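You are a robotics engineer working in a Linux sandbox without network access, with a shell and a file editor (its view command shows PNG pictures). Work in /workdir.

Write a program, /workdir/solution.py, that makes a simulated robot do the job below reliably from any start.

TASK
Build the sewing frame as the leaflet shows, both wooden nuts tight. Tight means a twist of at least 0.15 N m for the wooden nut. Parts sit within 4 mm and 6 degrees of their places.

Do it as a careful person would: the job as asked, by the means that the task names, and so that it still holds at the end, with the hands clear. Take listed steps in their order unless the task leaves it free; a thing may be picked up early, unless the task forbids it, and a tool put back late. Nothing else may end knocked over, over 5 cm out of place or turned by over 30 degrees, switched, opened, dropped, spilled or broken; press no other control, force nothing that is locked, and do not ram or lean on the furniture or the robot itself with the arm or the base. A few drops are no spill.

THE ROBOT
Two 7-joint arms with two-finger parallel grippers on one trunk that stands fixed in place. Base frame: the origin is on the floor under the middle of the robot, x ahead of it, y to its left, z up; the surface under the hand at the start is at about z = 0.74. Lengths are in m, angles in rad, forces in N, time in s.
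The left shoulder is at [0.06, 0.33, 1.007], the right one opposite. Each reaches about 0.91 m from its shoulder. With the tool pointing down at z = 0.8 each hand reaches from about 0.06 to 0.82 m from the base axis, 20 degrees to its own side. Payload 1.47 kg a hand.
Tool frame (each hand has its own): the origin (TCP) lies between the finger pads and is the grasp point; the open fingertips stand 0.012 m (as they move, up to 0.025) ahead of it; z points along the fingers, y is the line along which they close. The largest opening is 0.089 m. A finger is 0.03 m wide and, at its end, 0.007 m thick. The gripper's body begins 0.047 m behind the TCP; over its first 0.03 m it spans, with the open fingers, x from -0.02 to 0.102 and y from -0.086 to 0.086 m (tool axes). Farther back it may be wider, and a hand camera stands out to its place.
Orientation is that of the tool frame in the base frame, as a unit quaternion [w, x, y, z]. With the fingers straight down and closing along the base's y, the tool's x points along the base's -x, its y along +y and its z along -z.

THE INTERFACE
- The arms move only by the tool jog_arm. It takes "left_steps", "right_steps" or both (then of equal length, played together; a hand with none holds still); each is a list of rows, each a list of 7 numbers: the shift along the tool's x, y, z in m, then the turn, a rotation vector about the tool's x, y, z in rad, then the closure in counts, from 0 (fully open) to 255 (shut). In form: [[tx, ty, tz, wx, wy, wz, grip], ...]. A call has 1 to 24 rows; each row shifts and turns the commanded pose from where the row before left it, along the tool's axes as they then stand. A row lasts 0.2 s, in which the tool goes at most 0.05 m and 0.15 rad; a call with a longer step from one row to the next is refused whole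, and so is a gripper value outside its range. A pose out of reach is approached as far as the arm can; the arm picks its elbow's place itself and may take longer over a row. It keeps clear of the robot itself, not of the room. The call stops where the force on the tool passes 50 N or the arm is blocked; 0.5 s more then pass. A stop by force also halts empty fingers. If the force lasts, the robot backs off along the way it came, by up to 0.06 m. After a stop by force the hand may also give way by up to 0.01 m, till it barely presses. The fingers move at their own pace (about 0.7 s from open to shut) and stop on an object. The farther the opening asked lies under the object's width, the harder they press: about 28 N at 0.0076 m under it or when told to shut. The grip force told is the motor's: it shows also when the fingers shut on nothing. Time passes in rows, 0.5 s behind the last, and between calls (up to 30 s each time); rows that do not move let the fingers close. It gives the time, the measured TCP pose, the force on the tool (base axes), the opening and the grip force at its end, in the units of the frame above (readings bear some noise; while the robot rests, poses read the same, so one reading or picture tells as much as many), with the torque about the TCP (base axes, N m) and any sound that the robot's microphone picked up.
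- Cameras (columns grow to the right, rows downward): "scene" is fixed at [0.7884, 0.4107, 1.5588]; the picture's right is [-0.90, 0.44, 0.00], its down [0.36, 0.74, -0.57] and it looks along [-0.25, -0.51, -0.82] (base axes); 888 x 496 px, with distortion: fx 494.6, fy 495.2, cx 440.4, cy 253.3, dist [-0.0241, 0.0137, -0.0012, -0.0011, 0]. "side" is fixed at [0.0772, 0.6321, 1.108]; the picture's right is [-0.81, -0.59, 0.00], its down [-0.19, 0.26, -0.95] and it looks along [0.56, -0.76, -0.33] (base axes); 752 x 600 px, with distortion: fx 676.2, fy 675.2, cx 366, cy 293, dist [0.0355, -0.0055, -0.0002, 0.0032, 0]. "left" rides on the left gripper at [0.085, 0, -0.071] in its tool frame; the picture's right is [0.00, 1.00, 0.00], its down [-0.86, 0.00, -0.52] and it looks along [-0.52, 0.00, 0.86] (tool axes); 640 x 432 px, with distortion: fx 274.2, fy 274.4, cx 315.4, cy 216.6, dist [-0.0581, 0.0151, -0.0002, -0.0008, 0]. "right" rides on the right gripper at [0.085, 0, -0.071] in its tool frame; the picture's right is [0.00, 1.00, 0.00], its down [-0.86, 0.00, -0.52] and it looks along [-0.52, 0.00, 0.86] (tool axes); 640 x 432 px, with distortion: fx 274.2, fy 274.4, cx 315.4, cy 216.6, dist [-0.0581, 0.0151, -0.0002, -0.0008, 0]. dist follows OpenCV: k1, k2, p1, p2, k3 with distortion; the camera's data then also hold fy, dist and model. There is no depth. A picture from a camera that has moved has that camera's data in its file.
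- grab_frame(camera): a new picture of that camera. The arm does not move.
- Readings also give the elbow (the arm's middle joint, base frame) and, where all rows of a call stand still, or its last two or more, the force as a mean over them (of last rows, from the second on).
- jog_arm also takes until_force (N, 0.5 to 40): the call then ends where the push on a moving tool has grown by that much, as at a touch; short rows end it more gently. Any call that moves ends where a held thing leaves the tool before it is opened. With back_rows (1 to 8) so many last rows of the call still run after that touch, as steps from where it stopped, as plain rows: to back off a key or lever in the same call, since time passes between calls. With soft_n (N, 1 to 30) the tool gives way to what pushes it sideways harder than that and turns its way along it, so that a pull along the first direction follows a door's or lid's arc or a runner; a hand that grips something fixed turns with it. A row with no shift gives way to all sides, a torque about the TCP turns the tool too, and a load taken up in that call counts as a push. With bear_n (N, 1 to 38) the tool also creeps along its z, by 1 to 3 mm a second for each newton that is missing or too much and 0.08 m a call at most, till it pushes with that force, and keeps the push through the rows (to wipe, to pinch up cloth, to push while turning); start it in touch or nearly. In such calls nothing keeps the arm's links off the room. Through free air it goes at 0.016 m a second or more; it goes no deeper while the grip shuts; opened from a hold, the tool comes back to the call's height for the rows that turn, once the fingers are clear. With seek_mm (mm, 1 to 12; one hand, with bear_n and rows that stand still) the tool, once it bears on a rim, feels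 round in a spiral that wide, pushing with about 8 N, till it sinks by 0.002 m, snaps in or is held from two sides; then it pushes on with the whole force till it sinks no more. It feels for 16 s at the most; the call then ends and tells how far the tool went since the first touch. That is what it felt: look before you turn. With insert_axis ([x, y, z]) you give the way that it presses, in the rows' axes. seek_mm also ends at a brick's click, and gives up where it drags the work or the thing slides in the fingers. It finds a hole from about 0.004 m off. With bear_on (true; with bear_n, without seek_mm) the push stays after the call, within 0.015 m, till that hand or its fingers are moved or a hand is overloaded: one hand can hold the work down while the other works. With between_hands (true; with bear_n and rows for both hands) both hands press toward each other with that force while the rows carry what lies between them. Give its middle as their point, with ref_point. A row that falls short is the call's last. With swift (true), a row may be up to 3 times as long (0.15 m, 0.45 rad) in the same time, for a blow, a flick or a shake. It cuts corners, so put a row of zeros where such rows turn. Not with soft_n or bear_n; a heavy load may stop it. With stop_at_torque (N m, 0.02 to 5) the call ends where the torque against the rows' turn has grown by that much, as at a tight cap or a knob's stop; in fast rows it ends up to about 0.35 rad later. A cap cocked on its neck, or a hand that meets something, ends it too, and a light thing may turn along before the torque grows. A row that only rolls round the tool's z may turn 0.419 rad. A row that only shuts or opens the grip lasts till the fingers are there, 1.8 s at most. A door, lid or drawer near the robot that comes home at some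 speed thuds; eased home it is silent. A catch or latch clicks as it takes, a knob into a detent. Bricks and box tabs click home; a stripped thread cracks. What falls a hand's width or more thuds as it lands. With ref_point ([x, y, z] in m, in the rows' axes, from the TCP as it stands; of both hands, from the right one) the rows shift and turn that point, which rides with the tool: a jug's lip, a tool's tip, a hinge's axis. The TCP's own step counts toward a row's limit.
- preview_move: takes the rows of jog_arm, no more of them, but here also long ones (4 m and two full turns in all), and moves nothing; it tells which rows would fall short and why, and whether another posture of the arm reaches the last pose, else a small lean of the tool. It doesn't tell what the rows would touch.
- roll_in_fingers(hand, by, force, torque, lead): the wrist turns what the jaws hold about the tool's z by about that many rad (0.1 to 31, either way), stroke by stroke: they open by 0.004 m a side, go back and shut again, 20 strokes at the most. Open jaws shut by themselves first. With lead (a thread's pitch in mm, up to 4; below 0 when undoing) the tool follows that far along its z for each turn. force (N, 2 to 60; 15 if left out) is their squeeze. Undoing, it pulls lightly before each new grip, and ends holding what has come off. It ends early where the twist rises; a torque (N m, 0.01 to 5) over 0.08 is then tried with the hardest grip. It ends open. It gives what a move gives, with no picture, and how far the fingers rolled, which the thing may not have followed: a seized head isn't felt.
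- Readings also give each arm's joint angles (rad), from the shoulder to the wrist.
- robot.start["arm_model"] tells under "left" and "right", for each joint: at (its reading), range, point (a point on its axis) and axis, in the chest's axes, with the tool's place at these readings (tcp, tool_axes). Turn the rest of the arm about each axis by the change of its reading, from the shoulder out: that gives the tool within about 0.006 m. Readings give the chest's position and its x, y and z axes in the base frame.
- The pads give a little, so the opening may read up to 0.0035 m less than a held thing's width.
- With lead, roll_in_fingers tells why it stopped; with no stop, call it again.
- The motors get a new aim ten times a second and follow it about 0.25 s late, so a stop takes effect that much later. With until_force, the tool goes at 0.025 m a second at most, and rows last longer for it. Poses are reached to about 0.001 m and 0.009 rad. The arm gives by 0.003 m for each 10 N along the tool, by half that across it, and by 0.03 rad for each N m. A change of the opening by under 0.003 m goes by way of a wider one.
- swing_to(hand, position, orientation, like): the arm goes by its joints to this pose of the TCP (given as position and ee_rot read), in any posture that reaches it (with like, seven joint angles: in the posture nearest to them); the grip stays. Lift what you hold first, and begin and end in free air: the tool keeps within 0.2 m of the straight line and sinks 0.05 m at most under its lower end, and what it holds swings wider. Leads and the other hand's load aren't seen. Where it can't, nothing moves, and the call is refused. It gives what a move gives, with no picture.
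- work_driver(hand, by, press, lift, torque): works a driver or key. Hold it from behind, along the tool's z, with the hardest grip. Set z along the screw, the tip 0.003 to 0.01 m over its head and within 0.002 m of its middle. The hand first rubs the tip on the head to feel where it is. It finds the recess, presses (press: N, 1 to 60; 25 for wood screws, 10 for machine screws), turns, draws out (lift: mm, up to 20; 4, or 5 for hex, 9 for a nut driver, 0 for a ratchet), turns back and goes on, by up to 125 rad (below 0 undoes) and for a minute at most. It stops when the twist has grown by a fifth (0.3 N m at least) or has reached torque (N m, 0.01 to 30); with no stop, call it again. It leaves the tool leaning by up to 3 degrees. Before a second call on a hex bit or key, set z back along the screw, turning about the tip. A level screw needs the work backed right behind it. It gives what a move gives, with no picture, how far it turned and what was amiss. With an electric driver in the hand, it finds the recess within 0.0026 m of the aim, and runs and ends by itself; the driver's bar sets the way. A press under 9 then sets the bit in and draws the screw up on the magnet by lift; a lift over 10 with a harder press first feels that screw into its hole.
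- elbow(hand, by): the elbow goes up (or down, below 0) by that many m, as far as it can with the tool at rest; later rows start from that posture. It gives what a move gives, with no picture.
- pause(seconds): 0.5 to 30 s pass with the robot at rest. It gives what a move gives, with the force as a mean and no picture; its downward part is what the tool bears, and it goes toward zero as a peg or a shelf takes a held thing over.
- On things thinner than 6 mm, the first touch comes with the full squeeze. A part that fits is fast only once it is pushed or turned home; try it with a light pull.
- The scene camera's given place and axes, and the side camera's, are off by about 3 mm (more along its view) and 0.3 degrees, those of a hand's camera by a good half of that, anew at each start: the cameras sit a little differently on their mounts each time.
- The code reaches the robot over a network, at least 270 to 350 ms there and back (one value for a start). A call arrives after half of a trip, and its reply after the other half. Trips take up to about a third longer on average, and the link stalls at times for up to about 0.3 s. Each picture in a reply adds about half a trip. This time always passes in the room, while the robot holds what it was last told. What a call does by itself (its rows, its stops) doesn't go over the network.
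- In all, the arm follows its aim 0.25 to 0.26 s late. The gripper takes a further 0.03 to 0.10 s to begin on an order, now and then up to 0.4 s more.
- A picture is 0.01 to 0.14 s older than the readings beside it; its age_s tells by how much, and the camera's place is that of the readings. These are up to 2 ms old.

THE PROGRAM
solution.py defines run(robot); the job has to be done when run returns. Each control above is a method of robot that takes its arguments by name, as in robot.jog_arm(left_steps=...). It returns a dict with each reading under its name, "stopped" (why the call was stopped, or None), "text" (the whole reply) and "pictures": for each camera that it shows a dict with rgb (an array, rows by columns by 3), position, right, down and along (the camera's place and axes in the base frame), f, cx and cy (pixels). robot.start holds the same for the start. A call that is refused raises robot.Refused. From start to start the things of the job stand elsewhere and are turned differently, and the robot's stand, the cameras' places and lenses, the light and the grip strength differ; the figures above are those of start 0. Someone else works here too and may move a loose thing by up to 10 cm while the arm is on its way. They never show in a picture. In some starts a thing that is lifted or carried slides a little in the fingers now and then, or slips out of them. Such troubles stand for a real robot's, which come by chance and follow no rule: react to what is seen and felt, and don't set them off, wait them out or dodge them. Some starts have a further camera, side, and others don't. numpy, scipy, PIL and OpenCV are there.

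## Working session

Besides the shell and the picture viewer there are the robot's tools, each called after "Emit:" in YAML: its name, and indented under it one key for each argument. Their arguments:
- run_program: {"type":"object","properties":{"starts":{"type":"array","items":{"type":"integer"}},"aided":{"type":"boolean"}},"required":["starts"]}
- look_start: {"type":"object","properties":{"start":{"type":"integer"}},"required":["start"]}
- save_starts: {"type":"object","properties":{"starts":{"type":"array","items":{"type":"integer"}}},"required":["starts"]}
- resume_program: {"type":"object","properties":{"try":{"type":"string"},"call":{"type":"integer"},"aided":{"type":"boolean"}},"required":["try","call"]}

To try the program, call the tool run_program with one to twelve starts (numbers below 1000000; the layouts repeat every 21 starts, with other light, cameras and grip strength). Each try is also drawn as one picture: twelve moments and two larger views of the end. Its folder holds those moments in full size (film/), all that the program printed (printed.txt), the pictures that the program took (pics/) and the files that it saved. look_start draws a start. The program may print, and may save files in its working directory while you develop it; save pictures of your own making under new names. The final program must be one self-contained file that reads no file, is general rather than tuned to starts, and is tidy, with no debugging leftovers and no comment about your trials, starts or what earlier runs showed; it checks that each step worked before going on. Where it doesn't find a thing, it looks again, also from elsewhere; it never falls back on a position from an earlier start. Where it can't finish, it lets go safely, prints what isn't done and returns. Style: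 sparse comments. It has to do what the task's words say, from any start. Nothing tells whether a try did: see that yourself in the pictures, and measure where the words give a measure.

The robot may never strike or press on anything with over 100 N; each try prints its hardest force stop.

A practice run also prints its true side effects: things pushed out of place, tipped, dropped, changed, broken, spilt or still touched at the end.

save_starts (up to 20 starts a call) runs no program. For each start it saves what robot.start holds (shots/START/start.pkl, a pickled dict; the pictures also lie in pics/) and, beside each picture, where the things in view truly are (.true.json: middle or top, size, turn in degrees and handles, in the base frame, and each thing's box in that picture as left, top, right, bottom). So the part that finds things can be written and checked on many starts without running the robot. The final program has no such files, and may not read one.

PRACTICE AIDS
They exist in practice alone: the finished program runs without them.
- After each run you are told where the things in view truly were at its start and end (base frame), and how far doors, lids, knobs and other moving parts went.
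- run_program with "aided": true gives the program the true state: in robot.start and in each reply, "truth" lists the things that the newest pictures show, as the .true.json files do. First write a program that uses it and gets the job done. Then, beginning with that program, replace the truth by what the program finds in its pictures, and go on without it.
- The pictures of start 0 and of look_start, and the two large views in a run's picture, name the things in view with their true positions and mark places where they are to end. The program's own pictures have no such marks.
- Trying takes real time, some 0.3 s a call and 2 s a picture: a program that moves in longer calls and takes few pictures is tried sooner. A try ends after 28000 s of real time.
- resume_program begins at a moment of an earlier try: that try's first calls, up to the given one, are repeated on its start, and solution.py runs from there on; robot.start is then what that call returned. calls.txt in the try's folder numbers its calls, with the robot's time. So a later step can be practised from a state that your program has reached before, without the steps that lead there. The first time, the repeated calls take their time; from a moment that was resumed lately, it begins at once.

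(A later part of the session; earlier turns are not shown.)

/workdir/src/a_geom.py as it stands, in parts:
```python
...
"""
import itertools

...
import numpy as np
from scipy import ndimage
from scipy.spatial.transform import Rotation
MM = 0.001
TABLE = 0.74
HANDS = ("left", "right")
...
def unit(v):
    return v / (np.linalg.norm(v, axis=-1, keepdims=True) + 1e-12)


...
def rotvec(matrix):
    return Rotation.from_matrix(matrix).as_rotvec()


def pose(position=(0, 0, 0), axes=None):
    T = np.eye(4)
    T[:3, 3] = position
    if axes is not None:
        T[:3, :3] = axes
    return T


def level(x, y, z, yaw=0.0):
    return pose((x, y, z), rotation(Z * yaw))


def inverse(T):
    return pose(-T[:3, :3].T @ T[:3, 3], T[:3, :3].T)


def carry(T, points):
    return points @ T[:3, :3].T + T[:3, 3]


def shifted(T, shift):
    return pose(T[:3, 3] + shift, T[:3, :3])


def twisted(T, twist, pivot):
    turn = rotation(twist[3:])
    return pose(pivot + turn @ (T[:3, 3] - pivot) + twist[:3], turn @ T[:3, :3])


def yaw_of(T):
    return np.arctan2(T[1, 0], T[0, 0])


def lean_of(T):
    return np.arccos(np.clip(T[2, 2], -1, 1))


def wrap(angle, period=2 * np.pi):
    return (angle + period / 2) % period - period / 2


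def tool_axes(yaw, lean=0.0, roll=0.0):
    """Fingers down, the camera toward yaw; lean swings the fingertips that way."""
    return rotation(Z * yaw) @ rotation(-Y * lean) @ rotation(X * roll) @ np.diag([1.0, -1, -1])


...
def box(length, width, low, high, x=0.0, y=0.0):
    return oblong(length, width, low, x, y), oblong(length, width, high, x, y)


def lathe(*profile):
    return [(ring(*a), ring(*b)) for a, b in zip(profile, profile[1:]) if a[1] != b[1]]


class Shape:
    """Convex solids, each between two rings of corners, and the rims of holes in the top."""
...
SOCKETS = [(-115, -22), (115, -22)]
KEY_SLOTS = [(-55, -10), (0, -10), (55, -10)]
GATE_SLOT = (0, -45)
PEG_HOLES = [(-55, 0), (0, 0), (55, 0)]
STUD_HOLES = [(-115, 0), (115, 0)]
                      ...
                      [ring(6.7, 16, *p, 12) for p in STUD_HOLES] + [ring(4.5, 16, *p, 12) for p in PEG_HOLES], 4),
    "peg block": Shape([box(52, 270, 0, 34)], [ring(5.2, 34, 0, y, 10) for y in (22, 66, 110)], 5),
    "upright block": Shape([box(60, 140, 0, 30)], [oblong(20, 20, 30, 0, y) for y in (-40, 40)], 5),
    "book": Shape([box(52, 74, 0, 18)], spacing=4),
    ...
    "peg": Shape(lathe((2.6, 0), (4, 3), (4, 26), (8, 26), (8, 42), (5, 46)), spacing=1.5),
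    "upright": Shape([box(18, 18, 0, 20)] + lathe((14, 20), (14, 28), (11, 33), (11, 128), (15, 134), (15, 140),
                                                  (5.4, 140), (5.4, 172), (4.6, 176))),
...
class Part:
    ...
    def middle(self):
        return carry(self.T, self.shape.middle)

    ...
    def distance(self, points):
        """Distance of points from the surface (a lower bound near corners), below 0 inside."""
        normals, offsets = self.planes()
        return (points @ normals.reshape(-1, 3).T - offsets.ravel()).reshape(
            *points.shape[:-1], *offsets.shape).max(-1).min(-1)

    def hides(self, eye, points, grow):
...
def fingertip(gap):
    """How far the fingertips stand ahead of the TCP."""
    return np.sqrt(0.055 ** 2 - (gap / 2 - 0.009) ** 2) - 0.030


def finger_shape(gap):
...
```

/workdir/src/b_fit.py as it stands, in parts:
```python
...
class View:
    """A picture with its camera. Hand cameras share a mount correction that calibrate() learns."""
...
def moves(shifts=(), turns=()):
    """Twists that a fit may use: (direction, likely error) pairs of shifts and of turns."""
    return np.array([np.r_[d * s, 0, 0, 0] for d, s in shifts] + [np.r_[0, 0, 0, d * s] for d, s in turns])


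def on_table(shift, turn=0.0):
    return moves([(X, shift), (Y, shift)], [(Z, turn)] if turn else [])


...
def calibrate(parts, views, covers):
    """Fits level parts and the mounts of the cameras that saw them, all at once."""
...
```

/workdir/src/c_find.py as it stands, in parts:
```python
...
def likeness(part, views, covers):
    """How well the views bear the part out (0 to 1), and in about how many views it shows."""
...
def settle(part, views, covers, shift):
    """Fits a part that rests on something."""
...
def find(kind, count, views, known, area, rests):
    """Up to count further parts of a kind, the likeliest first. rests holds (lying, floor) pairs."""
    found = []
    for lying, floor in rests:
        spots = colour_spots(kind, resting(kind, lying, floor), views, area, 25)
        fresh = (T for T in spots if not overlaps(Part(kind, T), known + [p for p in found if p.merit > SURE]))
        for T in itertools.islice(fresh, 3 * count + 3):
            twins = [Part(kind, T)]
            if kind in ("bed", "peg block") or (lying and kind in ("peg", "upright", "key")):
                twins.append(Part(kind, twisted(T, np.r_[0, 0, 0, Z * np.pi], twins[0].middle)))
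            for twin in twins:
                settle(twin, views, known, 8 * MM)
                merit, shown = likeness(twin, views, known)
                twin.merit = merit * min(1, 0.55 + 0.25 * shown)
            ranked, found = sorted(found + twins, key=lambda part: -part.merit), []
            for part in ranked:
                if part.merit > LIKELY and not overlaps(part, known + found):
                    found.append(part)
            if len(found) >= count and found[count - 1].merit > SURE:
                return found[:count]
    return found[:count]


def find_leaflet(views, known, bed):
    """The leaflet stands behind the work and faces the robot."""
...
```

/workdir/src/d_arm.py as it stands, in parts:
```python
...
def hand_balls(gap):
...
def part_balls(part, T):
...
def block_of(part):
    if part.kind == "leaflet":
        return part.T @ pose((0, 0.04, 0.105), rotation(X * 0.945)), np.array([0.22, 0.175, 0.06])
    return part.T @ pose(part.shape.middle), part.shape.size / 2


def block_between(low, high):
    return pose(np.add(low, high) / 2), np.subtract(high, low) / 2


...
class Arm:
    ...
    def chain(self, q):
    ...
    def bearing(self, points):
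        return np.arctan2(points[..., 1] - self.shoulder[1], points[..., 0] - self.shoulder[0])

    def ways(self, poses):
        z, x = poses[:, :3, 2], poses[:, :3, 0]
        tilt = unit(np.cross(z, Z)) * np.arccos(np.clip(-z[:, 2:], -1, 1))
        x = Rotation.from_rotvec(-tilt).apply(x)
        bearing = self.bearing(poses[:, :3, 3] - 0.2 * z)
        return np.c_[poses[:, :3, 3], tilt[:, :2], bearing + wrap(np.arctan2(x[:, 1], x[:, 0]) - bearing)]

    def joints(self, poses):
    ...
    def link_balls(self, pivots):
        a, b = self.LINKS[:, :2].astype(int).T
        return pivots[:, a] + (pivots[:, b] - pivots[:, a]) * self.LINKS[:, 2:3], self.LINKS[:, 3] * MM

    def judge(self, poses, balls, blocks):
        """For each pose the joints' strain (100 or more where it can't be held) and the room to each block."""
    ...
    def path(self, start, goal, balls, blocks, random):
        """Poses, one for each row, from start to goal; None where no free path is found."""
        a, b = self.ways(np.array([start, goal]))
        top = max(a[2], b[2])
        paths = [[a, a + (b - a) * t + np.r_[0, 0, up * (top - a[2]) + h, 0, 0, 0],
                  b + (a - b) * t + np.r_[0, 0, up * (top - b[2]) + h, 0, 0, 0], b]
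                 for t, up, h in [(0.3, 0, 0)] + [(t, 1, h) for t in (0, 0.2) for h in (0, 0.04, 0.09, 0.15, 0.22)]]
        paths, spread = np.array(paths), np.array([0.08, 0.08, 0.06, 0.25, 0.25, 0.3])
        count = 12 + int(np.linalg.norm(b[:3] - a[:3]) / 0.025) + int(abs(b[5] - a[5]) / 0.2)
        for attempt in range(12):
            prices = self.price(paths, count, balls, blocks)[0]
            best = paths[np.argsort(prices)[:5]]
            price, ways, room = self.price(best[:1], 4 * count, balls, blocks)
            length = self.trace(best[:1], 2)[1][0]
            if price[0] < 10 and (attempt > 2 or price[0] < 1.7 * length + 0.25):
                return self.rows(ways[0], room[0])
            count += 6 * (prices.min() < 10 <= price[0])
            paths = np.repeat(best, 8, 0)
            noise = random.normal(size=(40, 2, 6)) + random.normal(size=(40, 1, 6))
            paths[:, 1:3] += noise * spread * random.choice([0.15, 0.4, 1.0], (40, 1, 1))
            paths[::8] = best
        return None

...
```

View /workdir/v/a.png

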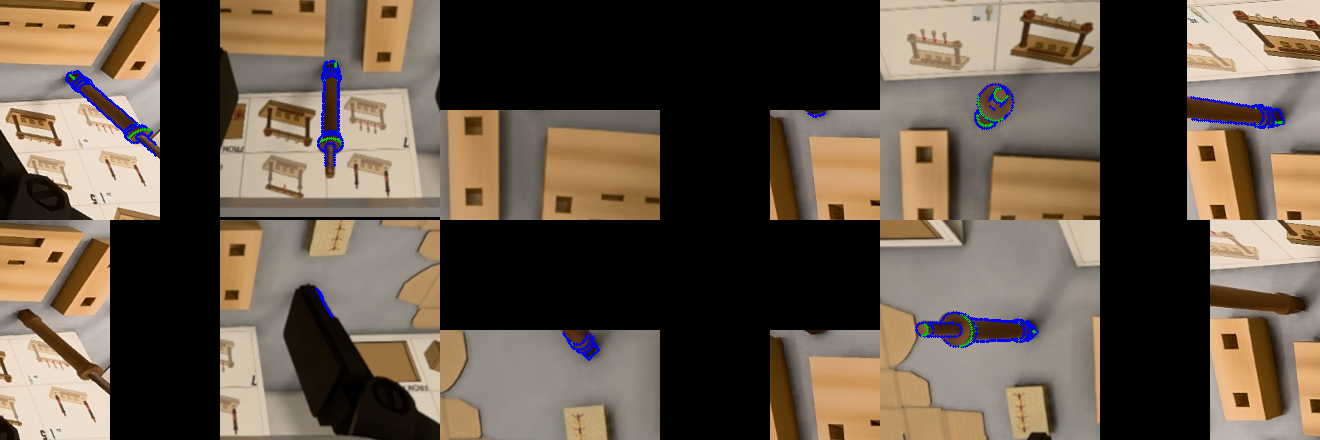

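```bash
cd /workdir && sed -i 's/settle(twin, views, known, 8 \* MM)/settle(twin, views, known, 7 * MM + 0.08 * twin.shape.size[2] * (not lying))/' src/c_find.py && cat > src/e_grip.py <<'EOF'


# ---------------------------------------------------------------- choosing grips

RISE = 0.05
LEANS = np.radians([0, 10, -10, 20, -20, 30, -30, 40, -40, 50, -50, 60, -60, 70, -70])
PAD_SPOTS = sorted(itertools.product(range(-10, 11, 2), range(2, 20)), key=lambda s: 0.5 * abs(s[0]) - s[1])
AROUND = np.arange(24) * np.pi / 12

# count: how many; base, seats: what it goes on and where (mm); depth: how far it goes in; turns: its like turns;
# pinch, floor: height of the grip and the fingertips' lowest; sides: (camera's yaw, width, cost); lean: the most.
Recipe = namedtuple("Recipe", "base seats depth turns pinch floor sides lean")
RECIPES = {
    "strip": Recipe("bed", [(*GATE_SLOT, 18)], 12, AROUND[::12], 18, 13.5, [(a, 14, 0) for a in AROUND[::12]], 0.6),
    "key": Recipe("bed", [(*p, 12) for p in KEY_SLOTS], 18, AROUND[::12], 30, 21,
                  [(a, 5, 0) for a in AROUND[::12]] + [(a, 26, 0.5) for a in AROUND[6::12]], 1.1),
    "upright": Recipe("bed", [(*p, 10) for p in SOCKETS], 20, AROUND[::6], 160, 143, [(a, 11, 0) for a in AROUND], 0.6),
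    "crossbar": Recipe("bed", [(0, -22, 150)], 36, AROUND[::12], 9, 2, [(a, 30, 0) for a in AROUND[::12]], 0.6),
    "nut": Recipe("crossbar", [(*p, 16) for p in STUD_HOLES], 20, AROUND, 8, 2.5,
                  [(a + np.pi / 8, 37, 0) for a in AROUND[::3]], 0.0),
    "peg": Recipe("crossbar", [(*p, -10) for p in PEG_HOLES], 26, AROUND, 35, 28.5, [(a, 16, 0) for a in AROUND], 1.1),
}
Grip = namedtuple("Grip", "T width lean cost")
Plan = namedtuple("Plan", "cost hand part grip seat")


def opening(width):
    return width + 0.014


def grips(part):
    """Tool poses, in the part's frame, that pinch it with the fingertips clear of what it stands in."""
    recipe, up = RECIPES[part.kind], part.T[2, :3]
    sides, lying = recipe.sides, up[2] < 0.5
    if lying and part.kind in ("peg", "upright"):
        sides = [(np.arctan2(up[1], up[0]) + a, *sides[0][1:]) for a in (0, np.pi)]
    ground = (part.shape.corners @ up).min() + 1.5 * MM
    spots = np.array([(x, 0, z) for x, z in PAD_SPOTS]) * MM
    for (yaw, width, cost), lean in itertools.product(sides, LEANS if lying else LEANS[:9]):
        R = tool_axes(yaw, lean)
        if abs(R[:, 1] @ up) > 0.3 or R[:, 2] @ up > -0.5:
            continue
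        tips = Z * recipe.pinch * MM + spots @ R.T
        corners = tips + np.array([-15 * MM, 15 * MM])[:, None, None] * R[:, 0]
        clear = (corners[..., 2].min(0) >= recipe.floor * MM) & ((corners @ up).min(0) >= ground)
        if clear.any():
            T = pose(tips[clear.argmax()] - fingertip(width * MM) * R[:, 2], R)
            yield Grip(T, width * MM, abs(lean), cost + (lean / 0.5) ** 2 + (1 + R[:, 2] @ up) * lying * 4)


def stance_cost(arm, poses, gap, blocks, rise=RISE):
    """Cost of going straight down to each pose from above; 100 or more where that can't be done."""
    stack = np.array([poses] * 3)
    stack[:, :, 2, 3] += np.array([0, rise / 2, rise])[:, None]
    strain, room = arm.judge(stack.reshape(-1, 4, 4), hand_balls(gap), blocks)
    strain, room = strain.reshape(3, -1).max(0), room.reshape(3, len(poses), -1).min(0)
    tops = np.array([T[2, 3] + np.abs(T[2, :3]) @ half for T, half in blocks])
    beside = tops > poses[:, 2, 3:] - fingertip(gap) - 0.005 * (1 + poses[:, 2, 2:] > 0.01) * 0
    crowding = (4 * np.exp(-np.maximum(room, 0) / 0.009) * beside).sum(1)
    return strain + crowding + 100 * (room < np.where(beside, 2 * MM, 0.5 * MM)).any(1)


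def plan_move(hand, part, seats, blocks, lean):
    """The best way for one hand to take a part to each of the seats (None where there is none)."""
    options = [g for g in grips(part) if g.lean <= lean + 1e-6]
    costs = np.array([g.cost for g in options])
    for width in {g.width for g in options}:
        alike = np.array([g.width == width for g in options])
        poses = np.array([part.T @ g.T for g in options])[alike]
        costs[alike] += stance_cost(hand.arm, poses, opening(width), blocks)
    turns = [level(0, 0, 0, a) for a in RECIPES[part.kind].turns]
    plans = []
    for seat in seats:
        best, tried = None, set()
        for k in np.argsort(costs):
            grip = options[k]
            if costs[k] >= (best.cost if best else 50):
                break
            likes = [seat @ turn for turn in turns]
            period = 2 * np.pi / len(turns)
            sort = grip.width, round(grip.T[2, 0], 2), round(yaw_of(grip.T) % period / period * 6 / (len(turns) > 4 or 1)) % 6
            if sort in tried:
                continue
            tried.add(sort)
            poses = np.array([like @ grip.T for like in likes])
            swing = np.abs(hand.arm.ways(poses)[:, 5] - hand.arm.ways((part.T @ grip.T)[None])[0, 5])
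            total = costs[k] + stance_cost(hand.arm, poses, opening(grip.width), blocks) + 0.1 * swing
            total += np.linalg.norm(seat[:3, 3] - part.T[:3, 3])
            if total.min() < (best.cost if best else 50):
                best = Plan(total.min(), hand, part, grip, likes[total.argmin()])
        plans.append(best)
    return plans
EOF
sed -i 's/^import itertools$/import itertools\nfrom collections import namedtuple/' src/a_geom.py
cat > t9.py <<'EOF'
from dev import *
import sys,time,types
def blocks_for(parts,skip):
    B=[block_of(p) for p in parts if p is not skip]
    y=min(-0.475,min(p.middle[1] for p in parts if p.kind!='leaflet')-0.125)
    return B+[block_between((0.15,-1,0.5),(1.5,1,TABLE)),block_between((-.5,y-.5,0),(1.5,y,1.06))]+[block_between((-.005,s*.33-.065,.5),(.125,s*.33+.065,.9)) for s in(-1,1)]
for i in map(int,sys.argv[1:]):
    st=pickle.load(open(f'shots/{i}/start.pkl','rb'))
    H=[types.SimpleNamespace(name=h,arm=Arm(h,st)) for h in HANDS]
    P=[Part(k,T) for k,T in pickle.load(open(f'v/found{i}.pkl','rb'))]
    print(i,'bed',P[0].middle[:2].round(2),end=' '); t=time.time()
    for kind,r in RECIPES.items():
        base=[p for p in P if p.kind==r.base][0]
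        seats=[base.T@pose(np.array(s)*MM) for s in r.seats]
        loose=[p for p in P if p.kind==kind]
        print('|',kind,end=' ')
        while loose:
            M=[[min([x for x in c if x] ,key=lambda x:x.cost,default=None) for c in zip(*[plan_move(h,p,seats,blocks_for(P,p),r.lean) for h in H])] for p in loose]
            C=np.array([[x.cost if x else 20 for x in row] for row in M])
            from scipy.optimize import linear_sum_assignment as lsa
            a,b=lsa(C); k=C[a,b].argmin(); pl=M[a[k]][b[k]]
            p=loose.pop(a[k]); s=seats.pop(b[k])
            print('%s%.1f/%d'%(pl.hand.name[0],pl.cost,np.degrees(np.arcsin(pl.grip.T[2,0]))) if pl else 'NONE%s'%p.middle[:2].round(2),end=' ')
            p.T=s
    print(round(time.time()-t))
EOF
export OMP_NUM_THREADS=1 OPENBLAS_NUM_THREADS=1; python t6.py 8; python t9.py $(seq 0 10) > v/o1.txt & python t9.py $(seq 11 20) > v/o2.txt; wait; cat v/o1.txt v/o2.txt
```

```text
--- 8 upright 0.70(0) 0.55(0) | 31
0 bed [ 0.61 -0.02] | strip 11 bed [ 0.42 -0.02] | strip Traceback (most recent call last):
  File "/workdir/t9.py", line 18, in <module>
    M=[[min([x for x in c if x] ,key=lambda x:x.cost,default=None) for c in zip(*[plan_move(h,p,seats,blocks_for(P,p),r.lean) for h in H])] for p in loose]
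                                                                                  ~~~~~~~~~^^^^^^^^^^^^^^^^^^^^^^^^^^^^^^^^^^
  File "/workdir/src/e_grip.py", line 70, in plan_move
    costs[alike] += stance_cost(hand.arm, poses, opening(width), blocks)
                    ~~~~~~~~~~~^^^^^^^^^^^^^^^^^^^^^^^^^^^^^^^^^^^^^^^^^
  File "/workdir/src/e_grip.py", line 58, in stance_cost
    beside = tops > poses[:, 2, 3:] - fingertip(gap) - 0.005 * (1 + poses[:, 2, 2:] > 0.01) * 0
             ^^^^^^^^^^^^^^^^^^^^^^^^^^^^^^^^^^^^^^^^^^^^^^^^^^^^^^^^^^^^^^^^^^^^^^^^^^^^^^^^^^
ValueError: operands could not be broadcast together with shapes (20,) (14,2) 
Traceback (most recent call last):
  File "/workdir/t9.py", line 18, in <module>
    M=[[min([x for x in c if x] ,key=lambda x:x.cost,default=None) for c in zip(*[plan_move(h,p,seats,blocks_for(P,p),r.lean) for h in H])] for p in loose]
                                                                                  ~~~~~~~~~^^^^^^^^^^^^^^^^^^^^^^^^^^^^^^^^^^
  File "/workdir/src/e_grip.py", line 70, in plan_move
    costs[alike] += stance_cost(hand.arm, poses, opening(width), blocks)
                    ~~~~~~~~~~~^^^^^^^^^^^^^^^^^^^^^^^^^^^^^^^^^^^^^^^^^
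  File "/workdir/src/e_grip.py", line 58, in stance_cost
    beside = tops > poses[:, 2, 3:] - fingertip(gap) - 0.005 * (1 + poses[:, 2, 2:] > 0.01) * 0
             ^^^^^^^^^^^^^^^^^^^^^^^^^^^^^^^^^^^^^^^^^^^^^^^^^^^^^^^^^^^^^^^^^^^^^^^^^^^^^^^^^^
ValueError: operands could not be broadcast together with shapes (20,) (14,2) 
```

```bash
cd /workdir && python - <<'EOF'
s=open('src/e_grip.py').read()
s=s.replace("    beside = tops > poses[:, 2, 3:] - fingertip(gap) - 0.005 * (1 + poses[:, 2, 2:] > 0.01) * 0\n","    beside = tops > (poses[:, 2, 3] + fingertip(gap) * poses[:, 2, 2] - 0.015 * np.abs(poses[:, 2, 0]))[:, None]\n")
a=s.index("            likes = [seat"); b=s.index("            poses = np.array([like @")
s=s[:a]+'''            sort = grip.width, round(grip.T[2, 0], 2), round(yaw_of(grip.T) / AROUND[1] + 0.1) % (24 // len(turns))
            if sort in tried:
                continue
            tried.add(sort)
            likes = [seat @ turn for turn in turns]
'''+s[b:]
open('src/e_grip.py','w').write(s)
EOF
export OMP_NUM_THREADS=1 OPENBLAS_NUM_THREADS=1; python t9.py $(seq 0 10) > v/o1.txt & python t9.py $(seq 11 20) > v/o2.txt; wait; cat v/o1.txt v/o2.txt
```

```text
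0 bed [ 0.61 -0.02] | strip l0.5/0 | key r2.3/0 r2.3/0 r2.0/0 | upright l1.0/19 r1.2/19 | crossbar l2.4/10 | nut l2.1/0 r2.1/0 | peg r0.5/0 r1.4/10 r3.4/-40 5
1 bed [ 0.64 -0.07] | strip r0.7/0 | key r2.2/0 r2.5/0 r2.4/0 | upright l0.4/0 r0.9/10 | crossbar r1.1/0 | nut l2.0/0 r2.0/0 | peg r0.6/0 r1.3/10 r3.3/-29 6
2 bed [ 0.42 -0.02] | strip r0.5/0 | key l2.1/0 l2.3/0 l2.1/0 | upright l0.5/0 l0.5/0 | crossbar l2.7/-10 | nut r2.1/0 r2.2/0 | peg r0.6/0 l1.0/0 l1.8/10 4
3 bed [ 0.72 -0.13] | strip r0.4/0 | key r2.5/0 r2.3/0 r2.5/0 | upright r0.7/10 r2.0/29 | crossbar r6.0/10 | nut r2.1/0 NONE[0.56 0.2 ] | peg r0.9/0 r1.5/10 r2.8/-10 5
4 bed [ 0.62 -0.05] | strip l0.9/0 | key r2.2/0 r2.3/0 r2.2/0 | upright l0.8/10 r0.9/19 | crossbar r2.1/10 | nut l2.0/0 NONE[0.73 0.07] | peg r0.8/0 r1.3/10 r2.3/-10 4
5 bed [ 0.65 -0.09] | strip r0.4/0 | key r2.1/0 r2.2/0 r2.2/0 | upright l0.6/10 r0.9/10 | crossbar r5.4/10 | nut r2.1/0 l2.1/0 | peg r1.0/0 r1.5/19 r2.4/19 3
6 bed [ 0.65 -0.08] | strip l2.5/10 | key r2.2/0 r2.2/0 r2.1/0 | upright r0.7/0 l1.4/19 | crossbar r2.3/10 | nut l2.2/0 NONE[0.58 0.2 ] | peg r1.0/0 r1.7/10 r6.2/40 4
7 bed [ 0.63 -0.08] | strip l0.8/0 | key r2.1/0 r2.4/0 r2.2/0 | upright l0.4/0 l1.3/19 | crossbar r0.9/0 | nut l2.0/0 r2.8/0 | peg r1.5/0 r2.4/10 r2.8/-19 3
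8 bed [ 0.61 -0.14] | strip r0.5/0 | key r2.1/0 r2.3/0 r2.1/0 | upright l0.5/0 r1.2/19 | crossbar r3.5/10 | nut r2.1/0 r2.1/0 | peg r0.8/0 r1.0/0 r1.5/10 3
9 bed [ 0.52 -0.03] | strip l0.8/0 | key r2.1/0 r2.2/0 l2.3/10 | upright l0.5/0 l0.6/0 | crossbar r2.0/-10 | nut r2.0/0 l3.1/0 | peg l0.7/0 r0.9/0 r1.3/0 2
10 bed [ 0.7  -0.02] | strip l1.6/10 | key r2.2/10 r2.6/10 r2.4/10 | upright l1.6/29 l1.9/29 | crossbar r4.1/19 | nut l2.4/0 NONE[0.63 0.24] | peg r0.8/10 r2.4/-10 l4.8/40 3
11 bed [ 0.42 -0.02] | strip l0.6/0 | key l2.1/0 l2.2/0 l1.9/0 | upright l0.5/0 l0.5/0 | crossbar l1.4/-10 | nut r2.0/0 r2.4/0 | peg l0.5/0 r1.0/0 r1.7/0 4
12 bed [ 0.71 -0.1 ] | strip r3.0/10 | key r2.3/0 r2.3/0 r2.3/10 | upright l0.9/10 r1.2/19 | crossbar r5.2/19 | nut r2.1/0 NONE[ 0.83 -0.05] | peg r1.0/0 r2.0/10 NONE[ 0.82 -0.11] 7
13 bed [ 0.61 -0.04] | strip l0.7/0 | key r2.1/0 r2.2/0 r2.1/0 | upright r0.5/0 l0.6/10 | crossbar l3.8/10 | nut r2.1/0 l2.1/0 | peg r1.0/10 r1.3/0 r1.6/10 6
14 bed [ 0.66 -0.01] | strip r1.1/0 | key r2.2/0 r2.3/0 r2.2/10 | upright l1.6/19 l1.6/29 | crossbar r1.9/10 | nut l2.0/0 r2.0/0 | peg l0.9/0 r1.2/10 r1.4/0 5
15 bed [ 0.41 -0.05] | strip l1.3/0 | key l2.1/0 l2.3/0 l2.1/0 | upright r0.4/0 l0.5/0 | crossbar r1.5/-10 | nut r2.1/0 r2.5/0 | peg l1.2/0 l1.4/0 l1.8/10 4
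16 bed [ 0.6 -0. ] | strip r0.6/0 | key r2.1/0 r2.2/0 r2.1/0 | upright l0.4/0 l0.8/10 | crossbar r2.1/10 | nut r2.2/0 l2.7/0 | peg r0.8/10 r1.2/10 l1.4/10 3
17 bed [ 0.51 -0.01] | strip l0.7/0 | key r2.1/0 r2.3/0 r2.1/0 | upright l0.5/0 l0.5/0 | crossbar l2.4/-10 | nut r2.0/0 r2.1/0 | peg l0.9/0 r1.1/0 r1.3/0 3
18 bed [ 0.64 -0.09] | strip r0.7/0 | key r2.1/0 r2.4/0 r2.2/0 | upright r0.6/0 l0.6/10 | crossbar r0.5/0 | nut r2.3/0 l2.4/0 | peg r1.0/10 r1.5/0 r1.6/10 4
19 bed [ 0.69 -0.06] | strip r0.5/0 | key r2.3/0 r2.6/0 r2.6/10 | upright l0.5/10 r1.8/29 | crossbar r4.2/10 | nut r2.1/0 l2.8/0 | peg r2.6/-19 r3.2/-29 r6.2/10 3
20 bed [ 0.52 -0.06] | strip l0.5/0 | key r2.1/0 l2.2/0 l2.1/0 | upright l0.4/0 NONE[0.58 0.1 ] | crossbar l1.4/0 | nut r2.2/0 l4.7/0 | peg l0.5/0 r1.0/0 r1.2/0 2
```

```bash
cd /workdir && python - <<'EOF'
import pickle,numpy as np
A=[]
for i in range(40):
    s=pickle.load(open(f'shots/{i}/start.pkl','rb')); A.append(s['left_position']+s['right_position']+s['left_ee_rot']+s['right_ee_rot']+s['right_joint angles'][:3])
print(np.min(A,0),np.max(A,0),sep='\n')
EOF
cat > src/f_hand.py <<'EOF'


# ---------------------------------------------------------------- driving a hand

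class Trouble(Exception):
    """A step went wrong; the job looks again and retries."""


class Hand:
    FULL_GAP = 0.089

    def __init__(self, robot, name):
        self.robot, self.name = robot, name
        self.side = 1 if name == "left" else -1
        self.arm = Arm(name, robot.start)
        self.home = pose((0.33, self.side * 0.32, 1.11), tool_axes(0))
        self.mount = np.eye(4)
        self.closure, self.load, self.held = 0, None, None
        self.read(robot.start)
        self.aim = self.T
        self.first_view = self.view(robot.start)
        self.camera = inverse(self.T) @ self.first_view.given

    def read(self, reply):
        w, x, y, z = reply[f"{self.name}_ee_rot"]
        self.T = pose(reply[f"{self.name}_position"], Rotation.from_quat([x, y, z, w]).as_matrix())
        self.gap = reply[f"{self.name}_gripper_width"]
        self.force = np.array(reply[f"{self.name}_force"])
        self.moment = np.array(reply[f"{self.name}_moment"])
        self.joints = np.array(reply[f"{self.name}_joint angles"])
        self.stopped, self.text = reply.get("stopped"), reply.get("text", "")
        if self.load:
            self.load.T = self.T @ self.held

    def call(self, control, **arguments):
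        self.read(getattr(self.robot, control)(hand=self.name, **arguments))
        self.aim = self.T

    def view(self, reply):
        return View(reply["pictures"][self.name], self.mount, Part("fingers", self.T, finger_shape(self.gap)))

    def picture(self):
        view = self.view(self.robot.grab_frame(camera=self.name))
        self.T = view.given @ inverse(self.camera)
        if self.load:
            self.load.T = self.T @ self.held
        return view

    def follow(self, poses, **options):
        """Plays one row for each pose. False if the hand was stopped on the way."""
        for first in range(0, len(poses), 24):
            rows = []
            for T in poses[first:first + 24]:
                step, self.aim = inverse(self.aim) @ T, T
                rows.append([*step[:3, 3].tolist(), *rotvec(step[:3, :3]).tolist(), self.closure])
            self.read(self.robot.jog_arm(**{f"{self.name}_steps": rows}, **options))
            error = np.r_[self.T[:3, 3] - self.aim[:3, 3], rotvec(self.T[:3, :3] @ self.aim[:3, :3].T)]
            # Rows add to the commanded pose, which is only known through the slightly noisy measured one.
            if self.stopped or np.linalg.norm(error * [1, 1, 1, 0.15, 0.15, 0.15]) > 3.5 * MM:
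                self.aim = self.T
            elif np.linalg.norm(self.force) < 4:
                self.aim = twisted(self.aim, 0.2 * error, self.aim[:3, 3])
            if self.stopped:
                return False
        return True

    def glide(self, *goals, pace=0.02, **options):
        poses = [self.aim]
        for goal in goals:
            a = poses[-1]
            twist = np.r_[goal[:3, 3] - a[:3, 3], rotvec(goal[:3, :3] @ a[:3, :3].T)]
            n = 1 + int(max(np.linalg.norm(twist[:3]) / pace, np.linalg.norm(twist[3:]) / 0.12))
            poses += [twisted(a, twist * (k + 1) / n, a[:3, 3]) for k in range(n)]
        return self.follow(poses[1:], **options)

    def want_gap(self, gap):
        self.closure = int(round(255 * np.clip(1 - gap / self.FULL_GAP, 0, 1)))

    def set_gap(self, gap):
        self.want_gap(gap)
        self.follow([self.aim])

    def swing(self, T):
        x, y, z, w = Rotation.from_matrix(T[:3, :3]).as_quat().tolist()
        like = self.arm.joints(T[None])[0][0].tolist()
        self.call("swing_to", position=T[:3, 3].tolist(), orientation=[w, x, y, z], like=like)

    def balls(self):
        gap = self.gap if self.load else max(self.gap, self.FULL_GAP * (1 - self.closure / 255))
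        return np.vstack([hand_balls(gap)] + ([part_balls(self.load, self.held)] if self.load else []))

    def parked_blocks(self):
        pivots = self.arm.chain(self.arm.joints(self.home[None])[0])[2]
        centres, radii = self.arm.link_balls(pivots)
        tcp = self.home[:3, 3]
        return ([block_between(c - 0.8 * r, c + 0.8 * r) for c, r in zip(centres[0, 1::2], radii[1::2])]
                + [block_between(tcp - [0.07, 0.09, 0.03], tcp + [0.11, 0.09, 0.28])])
EOF
cat > src/g_job.py <<'EOF'


# ---------------------------------------------------------------- the job

INVENTORY = {"peg block": 1, "upright block": 1, "crossbar": 1, "upright": 2, "strip": 1, "book": 1, "nut": 2,
             "key": 3, "peg": 3}


class Job:
    def __init__(self, robot):
        self.robot = robot
        self.hands = [Hand(robot, name) for name in HANDS]
        self.parts = []
        self.random = np.random.default_rng(0)
        self.surveyed = False
        self.side_wall = -0.475
        self.filled = set()

    def all(self, kind):
        return [part for part in self.parts if part.kind == kind]

    def one(self, kind):
        return self.all(kind)[0]

    def other(self, hand):
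        return self.hands[1 - self.hands.index(hand)]

    # ------------------------------------------------------------ moving about

    def blocks(self, hand, skip=None):
        room = [block_between((0.15, -1, 0.5), (1.5, 1, TABLE)),
                block_between((-0.5, -1, 0), (1.5, self.side_wall, 1.06)),
                block_between(hand.arm.shoulder - [0.065, 0.065, 0.5], hand.arm.shoulder + [0.065, 0.065, -0.11])]
        if not self.surveyed:
            room.append(block_between((0.2, -1, 0.5), (1.5, 1, 0.995)))
        return room + self.other(hand).parked_blocks() + [block_of(p) for p in self.parts if p is not skip]

    def travel(self, hand, goal):
        other = self.other(hand)
        if goal is not hand.home and np.linalg.norm(other.T[:3, 3] - other.home[:3, 3]) > 0.02:
            self.travel(other, other.home)
        path = hand.arm.path(hand.aim, goal, hand.balls(), self.blocks(hand, hand.load), self.random)
        if path is None:
            raise Trouble("no free path")
        if not hand.follow(path) or np.linalg.norm(hand.T[:3, 3] - goal[:3, 3]) > 0.015:
            raise Trouble("a move was cut short")
        if abs(hand.joints[2]) > 0.3:
            hand.call("elbow", by=0.1)

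    # ------------------------------------------------------------ looking

    def look(self, hands, point, distance, slope, unlike=(), skip=None):
        """A picture of a point from about that distance and slope, from another side than the given views."""
        choices = []
        for hand in hands:
            poses = []
            for turn, lean, far in itertools.product(np.arange(-1.6, 1.7, 0.4), np.arange(-0.6, 1.1, 0.15), (1, 1.25)):
                T = pose(axes=tool_axes(hand.arm.bearing(point) + turn, lean))
                camera = T @ hand.camera
                poses.append(shifted(T, point - carry(camera, unit(np.array([0, -0.2, 1])) * distance * far)))
            poses = np.array(poses)
            strain, room = hand.arm.judge(poses, hand.balls(), self.blocks(hand, hand.load))
            eyes = (poses @ hand.camera)[:, :3, 3]
            sight = unit(eyes - point)
            cost = strain + 100 * (room.min(1) < 0.015) + 3 * np.exp(-np.maximum(room.min(1), 0) / 0.02)
            cost += ((np.arcsin(sight[:, 2]) - slope) / 0.25) ** 2 + 3 * np.linalg.norm(eyes - point, axis=1) / distance
            cost += np.linalg.norm(poses[:, :3, 3] - hand.T[:3, 3], axis=1)
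            for view in unlike:
                cost += 4 * np.exp(-((sight - unit(view.eye - point)) ** 2).sum(1) / 0.4)
                cost += 1.0 * np.exp(-((poses[:, :3, 1] - view.T[:3, 0]) ** 2).sum(1) / 0.5)
            for cover in self.parts:
                if cover is not skip:
                    cost += 6 * cover.hides(point, eyes, 0.008) * (cover.distance(point) > 0.008)
            choices += [(c, hand, T) for c, T in zip(cost, poses) if c < 100]
        for _, hand, T in sorted(choices, key=lambda choice: choice[0])[:3]:
            try:
                self.travel(hand, T)
            except Trouble:
                continue
            return hand.picture()
        raise Trouble("found no place to look from")

    def area(self):
        return self.one("bed").middle[:2] + np.array([[-0.28, -0.39], [0.28, 0.42]])

    def find_bed(self, views):
        everywhere = np.array([[0.2, -0.35], [0.95, 0.3]])
        for spot in ((0.55, 0.05), (0.4, -0.1), (0.7, -0.1), None):
            for hand in self.hands:
                found = find("bed", 1, [v for v in views if v.mount is hand.mount], [], everywhere, [(False, TABLE)])
                if found and found[0].merit > SURE:
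                    return found[0]
            if spot:
                views += [self.look([hand], np.r_[spot, TABLE], 0.42, 1.3) for hand in self.hands]
        raise Trouble("the bed wasn't found")

    def survey(self):
        for hand in self.hands:
            hand.swing(hand.home)
        views = [hand.first_view for hand in self.hands]
        self.parts = [self.find_bed(views)]
        bed = self.one("bed")
        for hand in self.hands:
            for dx, dy in ((-0.13, 0.15), (0.0, 0.03), (0.14, 0.16)):
                point = np.r_[bed.middle[:2] + [dx, hand.side * dy], TABLE]
                views.append(self.look([hand], point, 0.39, 1.35, views[-1:]))
        calibrate([bed], views, self.parts)
        self.parts.append(find_leaflet(views, self.parts, bed))
        for kind in INVENTORY:
            self.gather(kind, views)
            if kind == "crossbar":
                calibrate([p for p in self.parts if p.kind != "leaflet" and lean_of(p.T) < 0.1], views, self.parts)
        self.side_wall = min(self.side_wall, *(p.middle[1] - 0.125 for p in self.parts if p.kind != "leaflet"))
        self.surveyed = True

    def gather(self, kind, views):
        rests = [(False, TABLE + 0.018)] * (kind == "key") + [(False, TABLE)] + [(True, TABLE + 0.003)] * (kind in LYING)
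        missing = INVENTORY[kind] - len(self.all(kind))
        if missing:
            self.parts += find(kind, missing, views, self.parts, self.area(), rests)

    # ------------------------------------------------------------ taking and placing

    def seats(self, kind):
        recipe = RECIPES[kind]
        return {(kind, k): self.one(recipe.base).T @ pose(np.array(at) * MM) for k, at in enumerate(recipe.seats)
                if (kind, k) not in self.filled}

    def plans(self, part, seats, lean):
        each = [plan_move(hand, part, seats, self.blocks(hand, part), lean) for hand in self.hands]
        return [min(filter(None, pair), key=lambda plan: plan.cost, default=None) for pair in zip(*each)]

    def choose(self, kind):
        loose, seats = [p for p in self.all(kind) if not p.done], self.seats(kind)
        table = [self.plans(part, list(seats.values()), RECIPES[kind].lean) for part in loose]
        costs = np.array([[plan.cost if plan else 15 for plan in row] for row in table])
        rows, columns = optimize.linear_sum_assignment(costs)
        k = costs[rows, columns].argmin()
        return loose[rows[k]], list(seats)[columns[k]]

    def study(self, part):
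        point = carry(part.T, Z * 0.01)
        views = [self.look(self.hands, point, 0.2, 0.75, skip=part)]
        settle(part, views, self.parts, 0.012)
        if part.kind == "upright":
            tenon = Part("tenon", part.T)
            fit(tenon, views, [p for p in self.parts if p is not part], moves([(X, MM), (Y, MM)], [(Z, np.pi / 4)]))
            part.T = tenon.T
        return views

    def take(self, plan):
        hand, part, grip = plan.hand, plan.part, plan.grip
        hand.want_gap(opening(grip.width))
        self.travel(hand, shifted(part.T @ grip.T, Z * RISE))
        view = hand.picture()
        fit(part, [view], self.parts, on_table(0.008, 0 if part.kind in ("peg", "upright") else 0.1))
        if likeness(part, [view], self.parts)[0] < LIKELY:
            raise Trouble("not there")
        goal = part.T @ grip.T
        hand.glide(shifted(goal, Z * 0.035))
        if not hand.glide(goal, until_force=6):
            raise Trouble("touched something on the way down")
        hand.set_gap(0)
        if abs(hand.gap - grip.width + 1.5 * MM) > 3 * MM:
            raise Trouble("missed")
        held = inverse(hand.T) @ part.T
        centre = carry(held, Z * RECIPES[part.kind].pinch * MM)
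        turn = np.cross(held[:3, :3] @ grip.T[:3, 1], Y)
        hand.load, hand.held = part, twisted(held, np.r_[-centre[1] * Y, turn], centre)
        hand.glide(shifted(hand.aim, Z * RISE), pace=0.01)

    def put(self, plan):
        hand, part, recipe = plan.hand, plan.part, RECIPES[plan.part.kind]
        base = self.one(recipe.base)
        seat = inverse(base.T) @ plan.seat
        self.travel(hand, shifted(plan.seat @ inverse(hand.held), Z * RISE))
        view = hand.picture()
        fit(base, [view], self.parts, on_table(0.004, 0.02))
        goal = base.T @ seat @ inverse(hand.held)
        hand.glide(shifted(goal, Z * (recipe.depth + 5) * MM))
        self.insert(hand, goal, plan)
        hand.load, part.done = None, True
        hand.set_gap(opening(plan.grip.width))
        hand.glide(shifted(hand.aim, Z * RISE), pace=0.015)
        hand.picture()

    def insert(self, hand, goal, plan):
        hand.glide(shifted(goal, -Z * 0.008), pace=0.003, until_force=8)
        hand.glide(shifted(hand.aim, -Z * 0.008), pace=0.001, until_force=15)
        if plan.part.kind == "nut":
            for _ in range(4):
                hand.call("roll_in_fingers", by=31, torque=0.3, lead=2.0)

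    def build(self):
        self.survey()
        for kind in RECIPES:
            while self.seats(kind):
                part, name = self.choose(kind)
                if kind == "upright":
                    self.study(part)
                plan = self.plans(part, [self.seats(kind)[name]], RECIPES[kind].lean)[0]
                self.take(plan)
                self.put(plan)
                self.filled.add(name)


def run(robot):
    Job(robot).build()
EOF
python - <<'EOF'
s=open('/workdir/src/a_geom.py').read()
s=s.replace('from scipy import ndimage','from scipy import ndimage, optimize')
s=s.replace('''    "upright": Shape([box(18, 18, 0, 20)]''','''    "tenon": Shape([box(18, 18, 0, 20)] + lathe((14, 20), (14, 28), (11, 33), (11, 60)), spacing=1),
    "upright": Shape([box(18, 18, 0, 20)]''')
open('/workdir/src/a_geom.py','w').write(s)
EOF
cat > src/z_dev.py <<'EOF'


# ================================================================ development logging
import pickle, time, traceback, functools
_NAMES={'frame bed':'bed','gate strip':'strip','sewing key':'key','cord peg':'peg','wooden nut':'nut','miniature book':'book','frame leaflet':'leaflet'}
_LOG=open('log.txt','w'); _EV=[]; _S={'job':None,'n':0,'truth':[],'pics':0,'t':0}
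np.set_printoptions(suppress=True,linewidth=200)
def _p(*a): print(*a,file=_LOG,flush=True)
def _mm(v): return '['+' '.join('%.1f'%(x*1000) for x in v)+']'
def _vs(part):
    c=[t for t in _S['truth'] if _NAMES.get(t['name'],t['name'])==part.kind and 'centre' in t]
    if not c: return ''
    t=min(c,key=lambda t:np.linalg.norm(np.array(t['centre'])-part.middle))
    per={'nut':45,'upright':90,'peg':1}.get(part.kind,180)
    return '%s true-belief %s yaw %.1f tilt %s/%.1f'%(part.kind,_mm(np.array(t['centre'])-part.middle),wrap(t['yaw']-np.degrees(yaw_of(part.T)),per),t['tilt'],np.degrees(lean_of(part.T)))
class _Proxy:
    def __init__(s,r): s.r=r; s.start=r.start; s.Refused=r.Refused; s.keys=set(r.start)
    def __getattr__(s,name):
        def f(**k):
            _S['n']+=1
            try: r=getattr(s.r,name)(**k)
            except s.r.Refused as e: _p('  #%d %s REFUSED %s'%(_S['n'],name,e)); _S['n']-=1; raise
            if r.get('truth'): _S['truth']=r['truth']
            job=_S['job']
            if name=='grab_frame':
                _S['pics']+=1; _p('  #%d pic%d %s'%(_S['n'],_S['pics'],k['camera'])); return r
            h=k.get('hand') or ('left' if 'left_steps' in k else 'right' if 'right_steps' in k else None)
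            if h is None or h+'_position' not in r: _p('  #%d %s'%(_S['n'],name)); return r
            opt={a:b for a,b in k.items() if not a.endswith('_steps') and a not in('hand','like','orientation','position')}
            extra=[l for l in r['text'].split('\n') if l and not l.startswith(('t:','left','right','chest','truth')) and len(l)<400]
            extra=[l[:260] for l in extra if not l.startswith((' ','{','['))][:3]
            _p('  #%d t%.0f %s %s n%d %s %s F%s M%s w%.1f q3 %.2f q7 %.1f %s'%(_S['n'],r['t'],name[:4],h[0],len(k.get(h+'_steps',[])),opt or '',_mm(r[h+'_position']),r[h+'_force'],r[h+'_moment'],r[h+'_gripper_width']*1000,r[h+'_joint angles'][2],r[h+'_joint angles'][6],' | '.join(extra)))
            return r
        return f
def _snap(tag):
    job=_S['job']
    _EV.append(dict(tag=tag,pics=_S['pics'],n=_S['n'],truth=_S['truth'],parts=[(p.kind,p.T.copy(),p.done) for p in job.parts],
        hands={h.name:dict(T=h.T,gap=h.gap,mount=h.mount.copy(),held=h.held,load=job.parts.index(h.load) if h.load in job.parts else None) for h in job.hands}))
def _wrap(cls,name):
    g=getattr(cls,name)
    def f(self,*a,**k):
        part=next((x.part if isinstance(x,Plan) else x for x in a if isinstance(x,(Plan,Part))),None)
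        plan=next((x for x in a if isinstance(x,Plan)),None)
        _p('>',name,part.kind+_mm(part.middle) if part else [x for x in a if isinstance(x,str)] or '','%s cost %.1f lean %.0f w %.0f'%(plan.hand.name,plan.cost,np.degrees(np.arcsin(plan.grip.T[2,0])),plan.grip.width*1000) if plan else '')
        try: r=g(self,*a,**k)
        except Trouble as e: _p('< TROUBLE',name,e,_vs(part) if part else ''); _snap(name+'!'); raise
        _p('<',name,_vs(part) if part else '',r if isinstance(r,(bool,float,str,np.bool_)) else ''); _snap(name)
        if name=='survey':
            for p in self.parts: _p('    ',p.kind,_mm(p.middle),'%.2f'%p.merit,_vs(p))
            for h in self.hands: _p('    mount',_mm(h.mount[:3,3]),_mm(rotvec(h.mount[:3,:3])))
        return r
    setattr(cls,name,f)
for _n in ('survey','study','take','put','insert','relay','resurvey','check','screw','verify','let_go','set_down','press','push_home','inspect'):
    if hasattr(Job,_n): _wrap(Job,_n)
_fit=fit
def fit(part,views,*a,**k):
    T=part.T.copy(); m=part.middle; r=_fit(part,views,*a,**k)
    if _S['job'].surveyed and (part in _S['job'].parts or part.kind=='tenon'): _p('    fit %.2f moved %s %s %s'%(r,_mm(part.middle-m),np.degrees(rotvec(part.T[:3,:3]@T[:3,:3].T)).round(1),_vs(part))); _snap('fit')
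    return r
_pic=Hand.picture
def _picture(self):
    v=_pic(self); _snap('pic '+self.name)
    if self.load: _p('    held',_vs(self.load))
    return v
Hand.picture=_picture
_init=Job.__init__
def _ini(self,robot): _init(self,robot); _S['job']=self
Job.__init__=_ini
_run=run
def run(robot):
    t=time.process_time()
    try: _run(_Proxy(robot))
    except Exception: _p(traceback.format_exc()); print(traceback.format_exc()[-600:])
    finally: pickle.dump(_EV,open('trace.pkl','wb')); _p('cpu',time.process_time()-t,'pics',_S['pics'])
EOF
cat > mk.sh <<'EOF'
#!/bin/bash
# mk.sh: development build; mk.sh final: the clean file
cd /workdir
if [ "$1" = final ]; then cat src/[a-y]_*.py > solution.py; else cat src/[a-z]_*.py > solution.py; fi
python -c "import ast;ast.parse(open('solution.py').read())"
EOF
chmod +x mk.sh; ./mk.sh
```

```text
[ 3.668e-01  1.110e-02  9.874e-01  3.304e-01 -6.246e-01  9.885e-01
  0.000e+00  0.000e+00  1.000e+00  0.000e+00 -1.000e-03  0.000e+00
  1.000e+00  0.000e+00 -1.511e+00 -8.570e-01 -1.243e+00]
[ 5.3550e-01  1.6810e-01  1.0970e+00  5.8900e-01 -1.8970e-01  1.0968e+00
  1.0000e-03  0.0000e+00  1.0000e+00  0.0000e+00  2.0000e-03  1.0000e-03
  1.0000e+00  1.0000e-03  1.7120e+00  6.4900e-01  1.4610e+00]
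```

Emit:
run_program:
  starts: [16]
  aided: true

```text
start 16: the program ran to its end; ended at 278 s after 131 calls; force stops 0; side effects: frame nut is still touched; picture: runs/009_start16/film.png
truly, at the start (base frame, m): frame bed middle [0.603, -0.005, 0.755], turned -89.0 degrees; upright middle [0.707, 0.266, 0.828], turned -140.0 degrees; upright middle [0.63, 0.249, 0.828], turned 94.0 degrees; crossbar middle [0.485, -0.04, 0.748], turned -93.0 degrees; gate strip middle [0.417, -0.073, 0.751], turned -88.0 degrees; sewing key middle [0.435, -0.236, 0.777], turned -91.0 degrees; cord peg middle [0.732, -0.061, 0.763], turned 21.0 degrees; sewing key middle [0.479, -0.236, 0.777], turned -91.0 degrees; cord peg middle [0.73, -0.157, 0.763], turned -128.0 degrees; sewing key middle [0.523, -0.237, 0.777], turned -91.0 degrees; cord peg middle [0.725, 0.046, 0.763], turned -175.0 degrees; wooden nut middle [0.433, 0.154, 0.747], turned -9.0 degrees; wooden nut middle [0.501, 0.184, 0.747], turned -137.0 degrees; peg block middle [0.545, -0.237, 0.757], turned -91.0 degrees; upright block middle [0.645, 0.185, 0.755], turned -90.0 degrees; miniature book middle [0.585, 0.315, 0.749], turned -87.0 degrees
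truly, at the end (base frame, m): frame bed middle [0.603, -0.005, 0.755], turned -89.0 degrees; upright middle [0.579, 0.11, 0.836], turned -179.0 degrees; upright middle [0.583, -0.12, 0.836], turned 91.0 degrees; crossbar middle [0.581, -0.005, 0.898], turned -89.0 degrees; gate strip middle [0.558, -0.005, 0.769], turned -89.0 degrees; sewing key middle [0.594, -0.005, 0.773], turned -89.0 degrees; cord peg middle [0.732, -0.061, 0.763], turned 21.0 degrees; sewing key middle [0.593, 0.05, 0.773], turned -89.0 degrees; cord peg middle [0.73, -0.157, 0.763], turned -128.0 degrees; sewing key middle [0.594, -0.06, 0.773], turned -89.0 degrees; cord peg middle [0.725, 0.046, 0.763], turned -175.0 degrees; wooden nut middle [0.433, 0.153, 0.747], turned -10.0 degrees; wooden nut middle [0.501, 0.184, 0.747], turned -137.0 degrees; upright block middle [0.645, 0.185, 0.755], turned -90.0 degrees; miniature book middle [0.585, 0.315, 0.749], turned -87.0 degrees; brown mailer right inner wall middle [0.535, 0.419, 0.741], turned to -0.0 degrees (shut 90.0, open 0.0)
truly, parts that move: brown mailer right front ear turns from 90 (shut) to 0 (open) degrees: -0 at the start, -0 to -0 on the way, -0 at the end; brown mailer right inner wall turns from 90 (shut) to 0 (open) degrees: -0 at the start, -0 to -0 on the way, -0 at the end; cover of the sketches book turns from 0 (shut) to 178 (open) degrees: -0 at the start, -0 to -0 on the way, -0 at the end; cover of the day book book turns from 0 (shut) to 178 (open) degrees: -0 at the start, -0 to -0 on the way, -0 at the end; brown mailer right lid wing turns from 90 (shut) to 0 (open) degrees: 0 at the start, 0 to 0 on the way, 0 at the end
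Traceback (most recent call last):
  File "solution.py", line 1203, in run
    try: _run(_Proxy(robot))
         ~~~~^^^^^^^^^^^^^^^
  File "solution.py", line 1131, in run
    Job(robot).build()
    ~~~~~~~~~~~~~~~~^^
  File "solution.py", line 1125, in build
    self.take(plan)
    ~~~~~~~~~^^^^^^
  File "solution.py", line 1176, in f
    try: r=g(self,*a,**k)
           ~^^^^^^^^^^^^^
  File "solution.py", line 1088, in take
    raise Trouble("missed")
<run_path>.Trouble: missed
```

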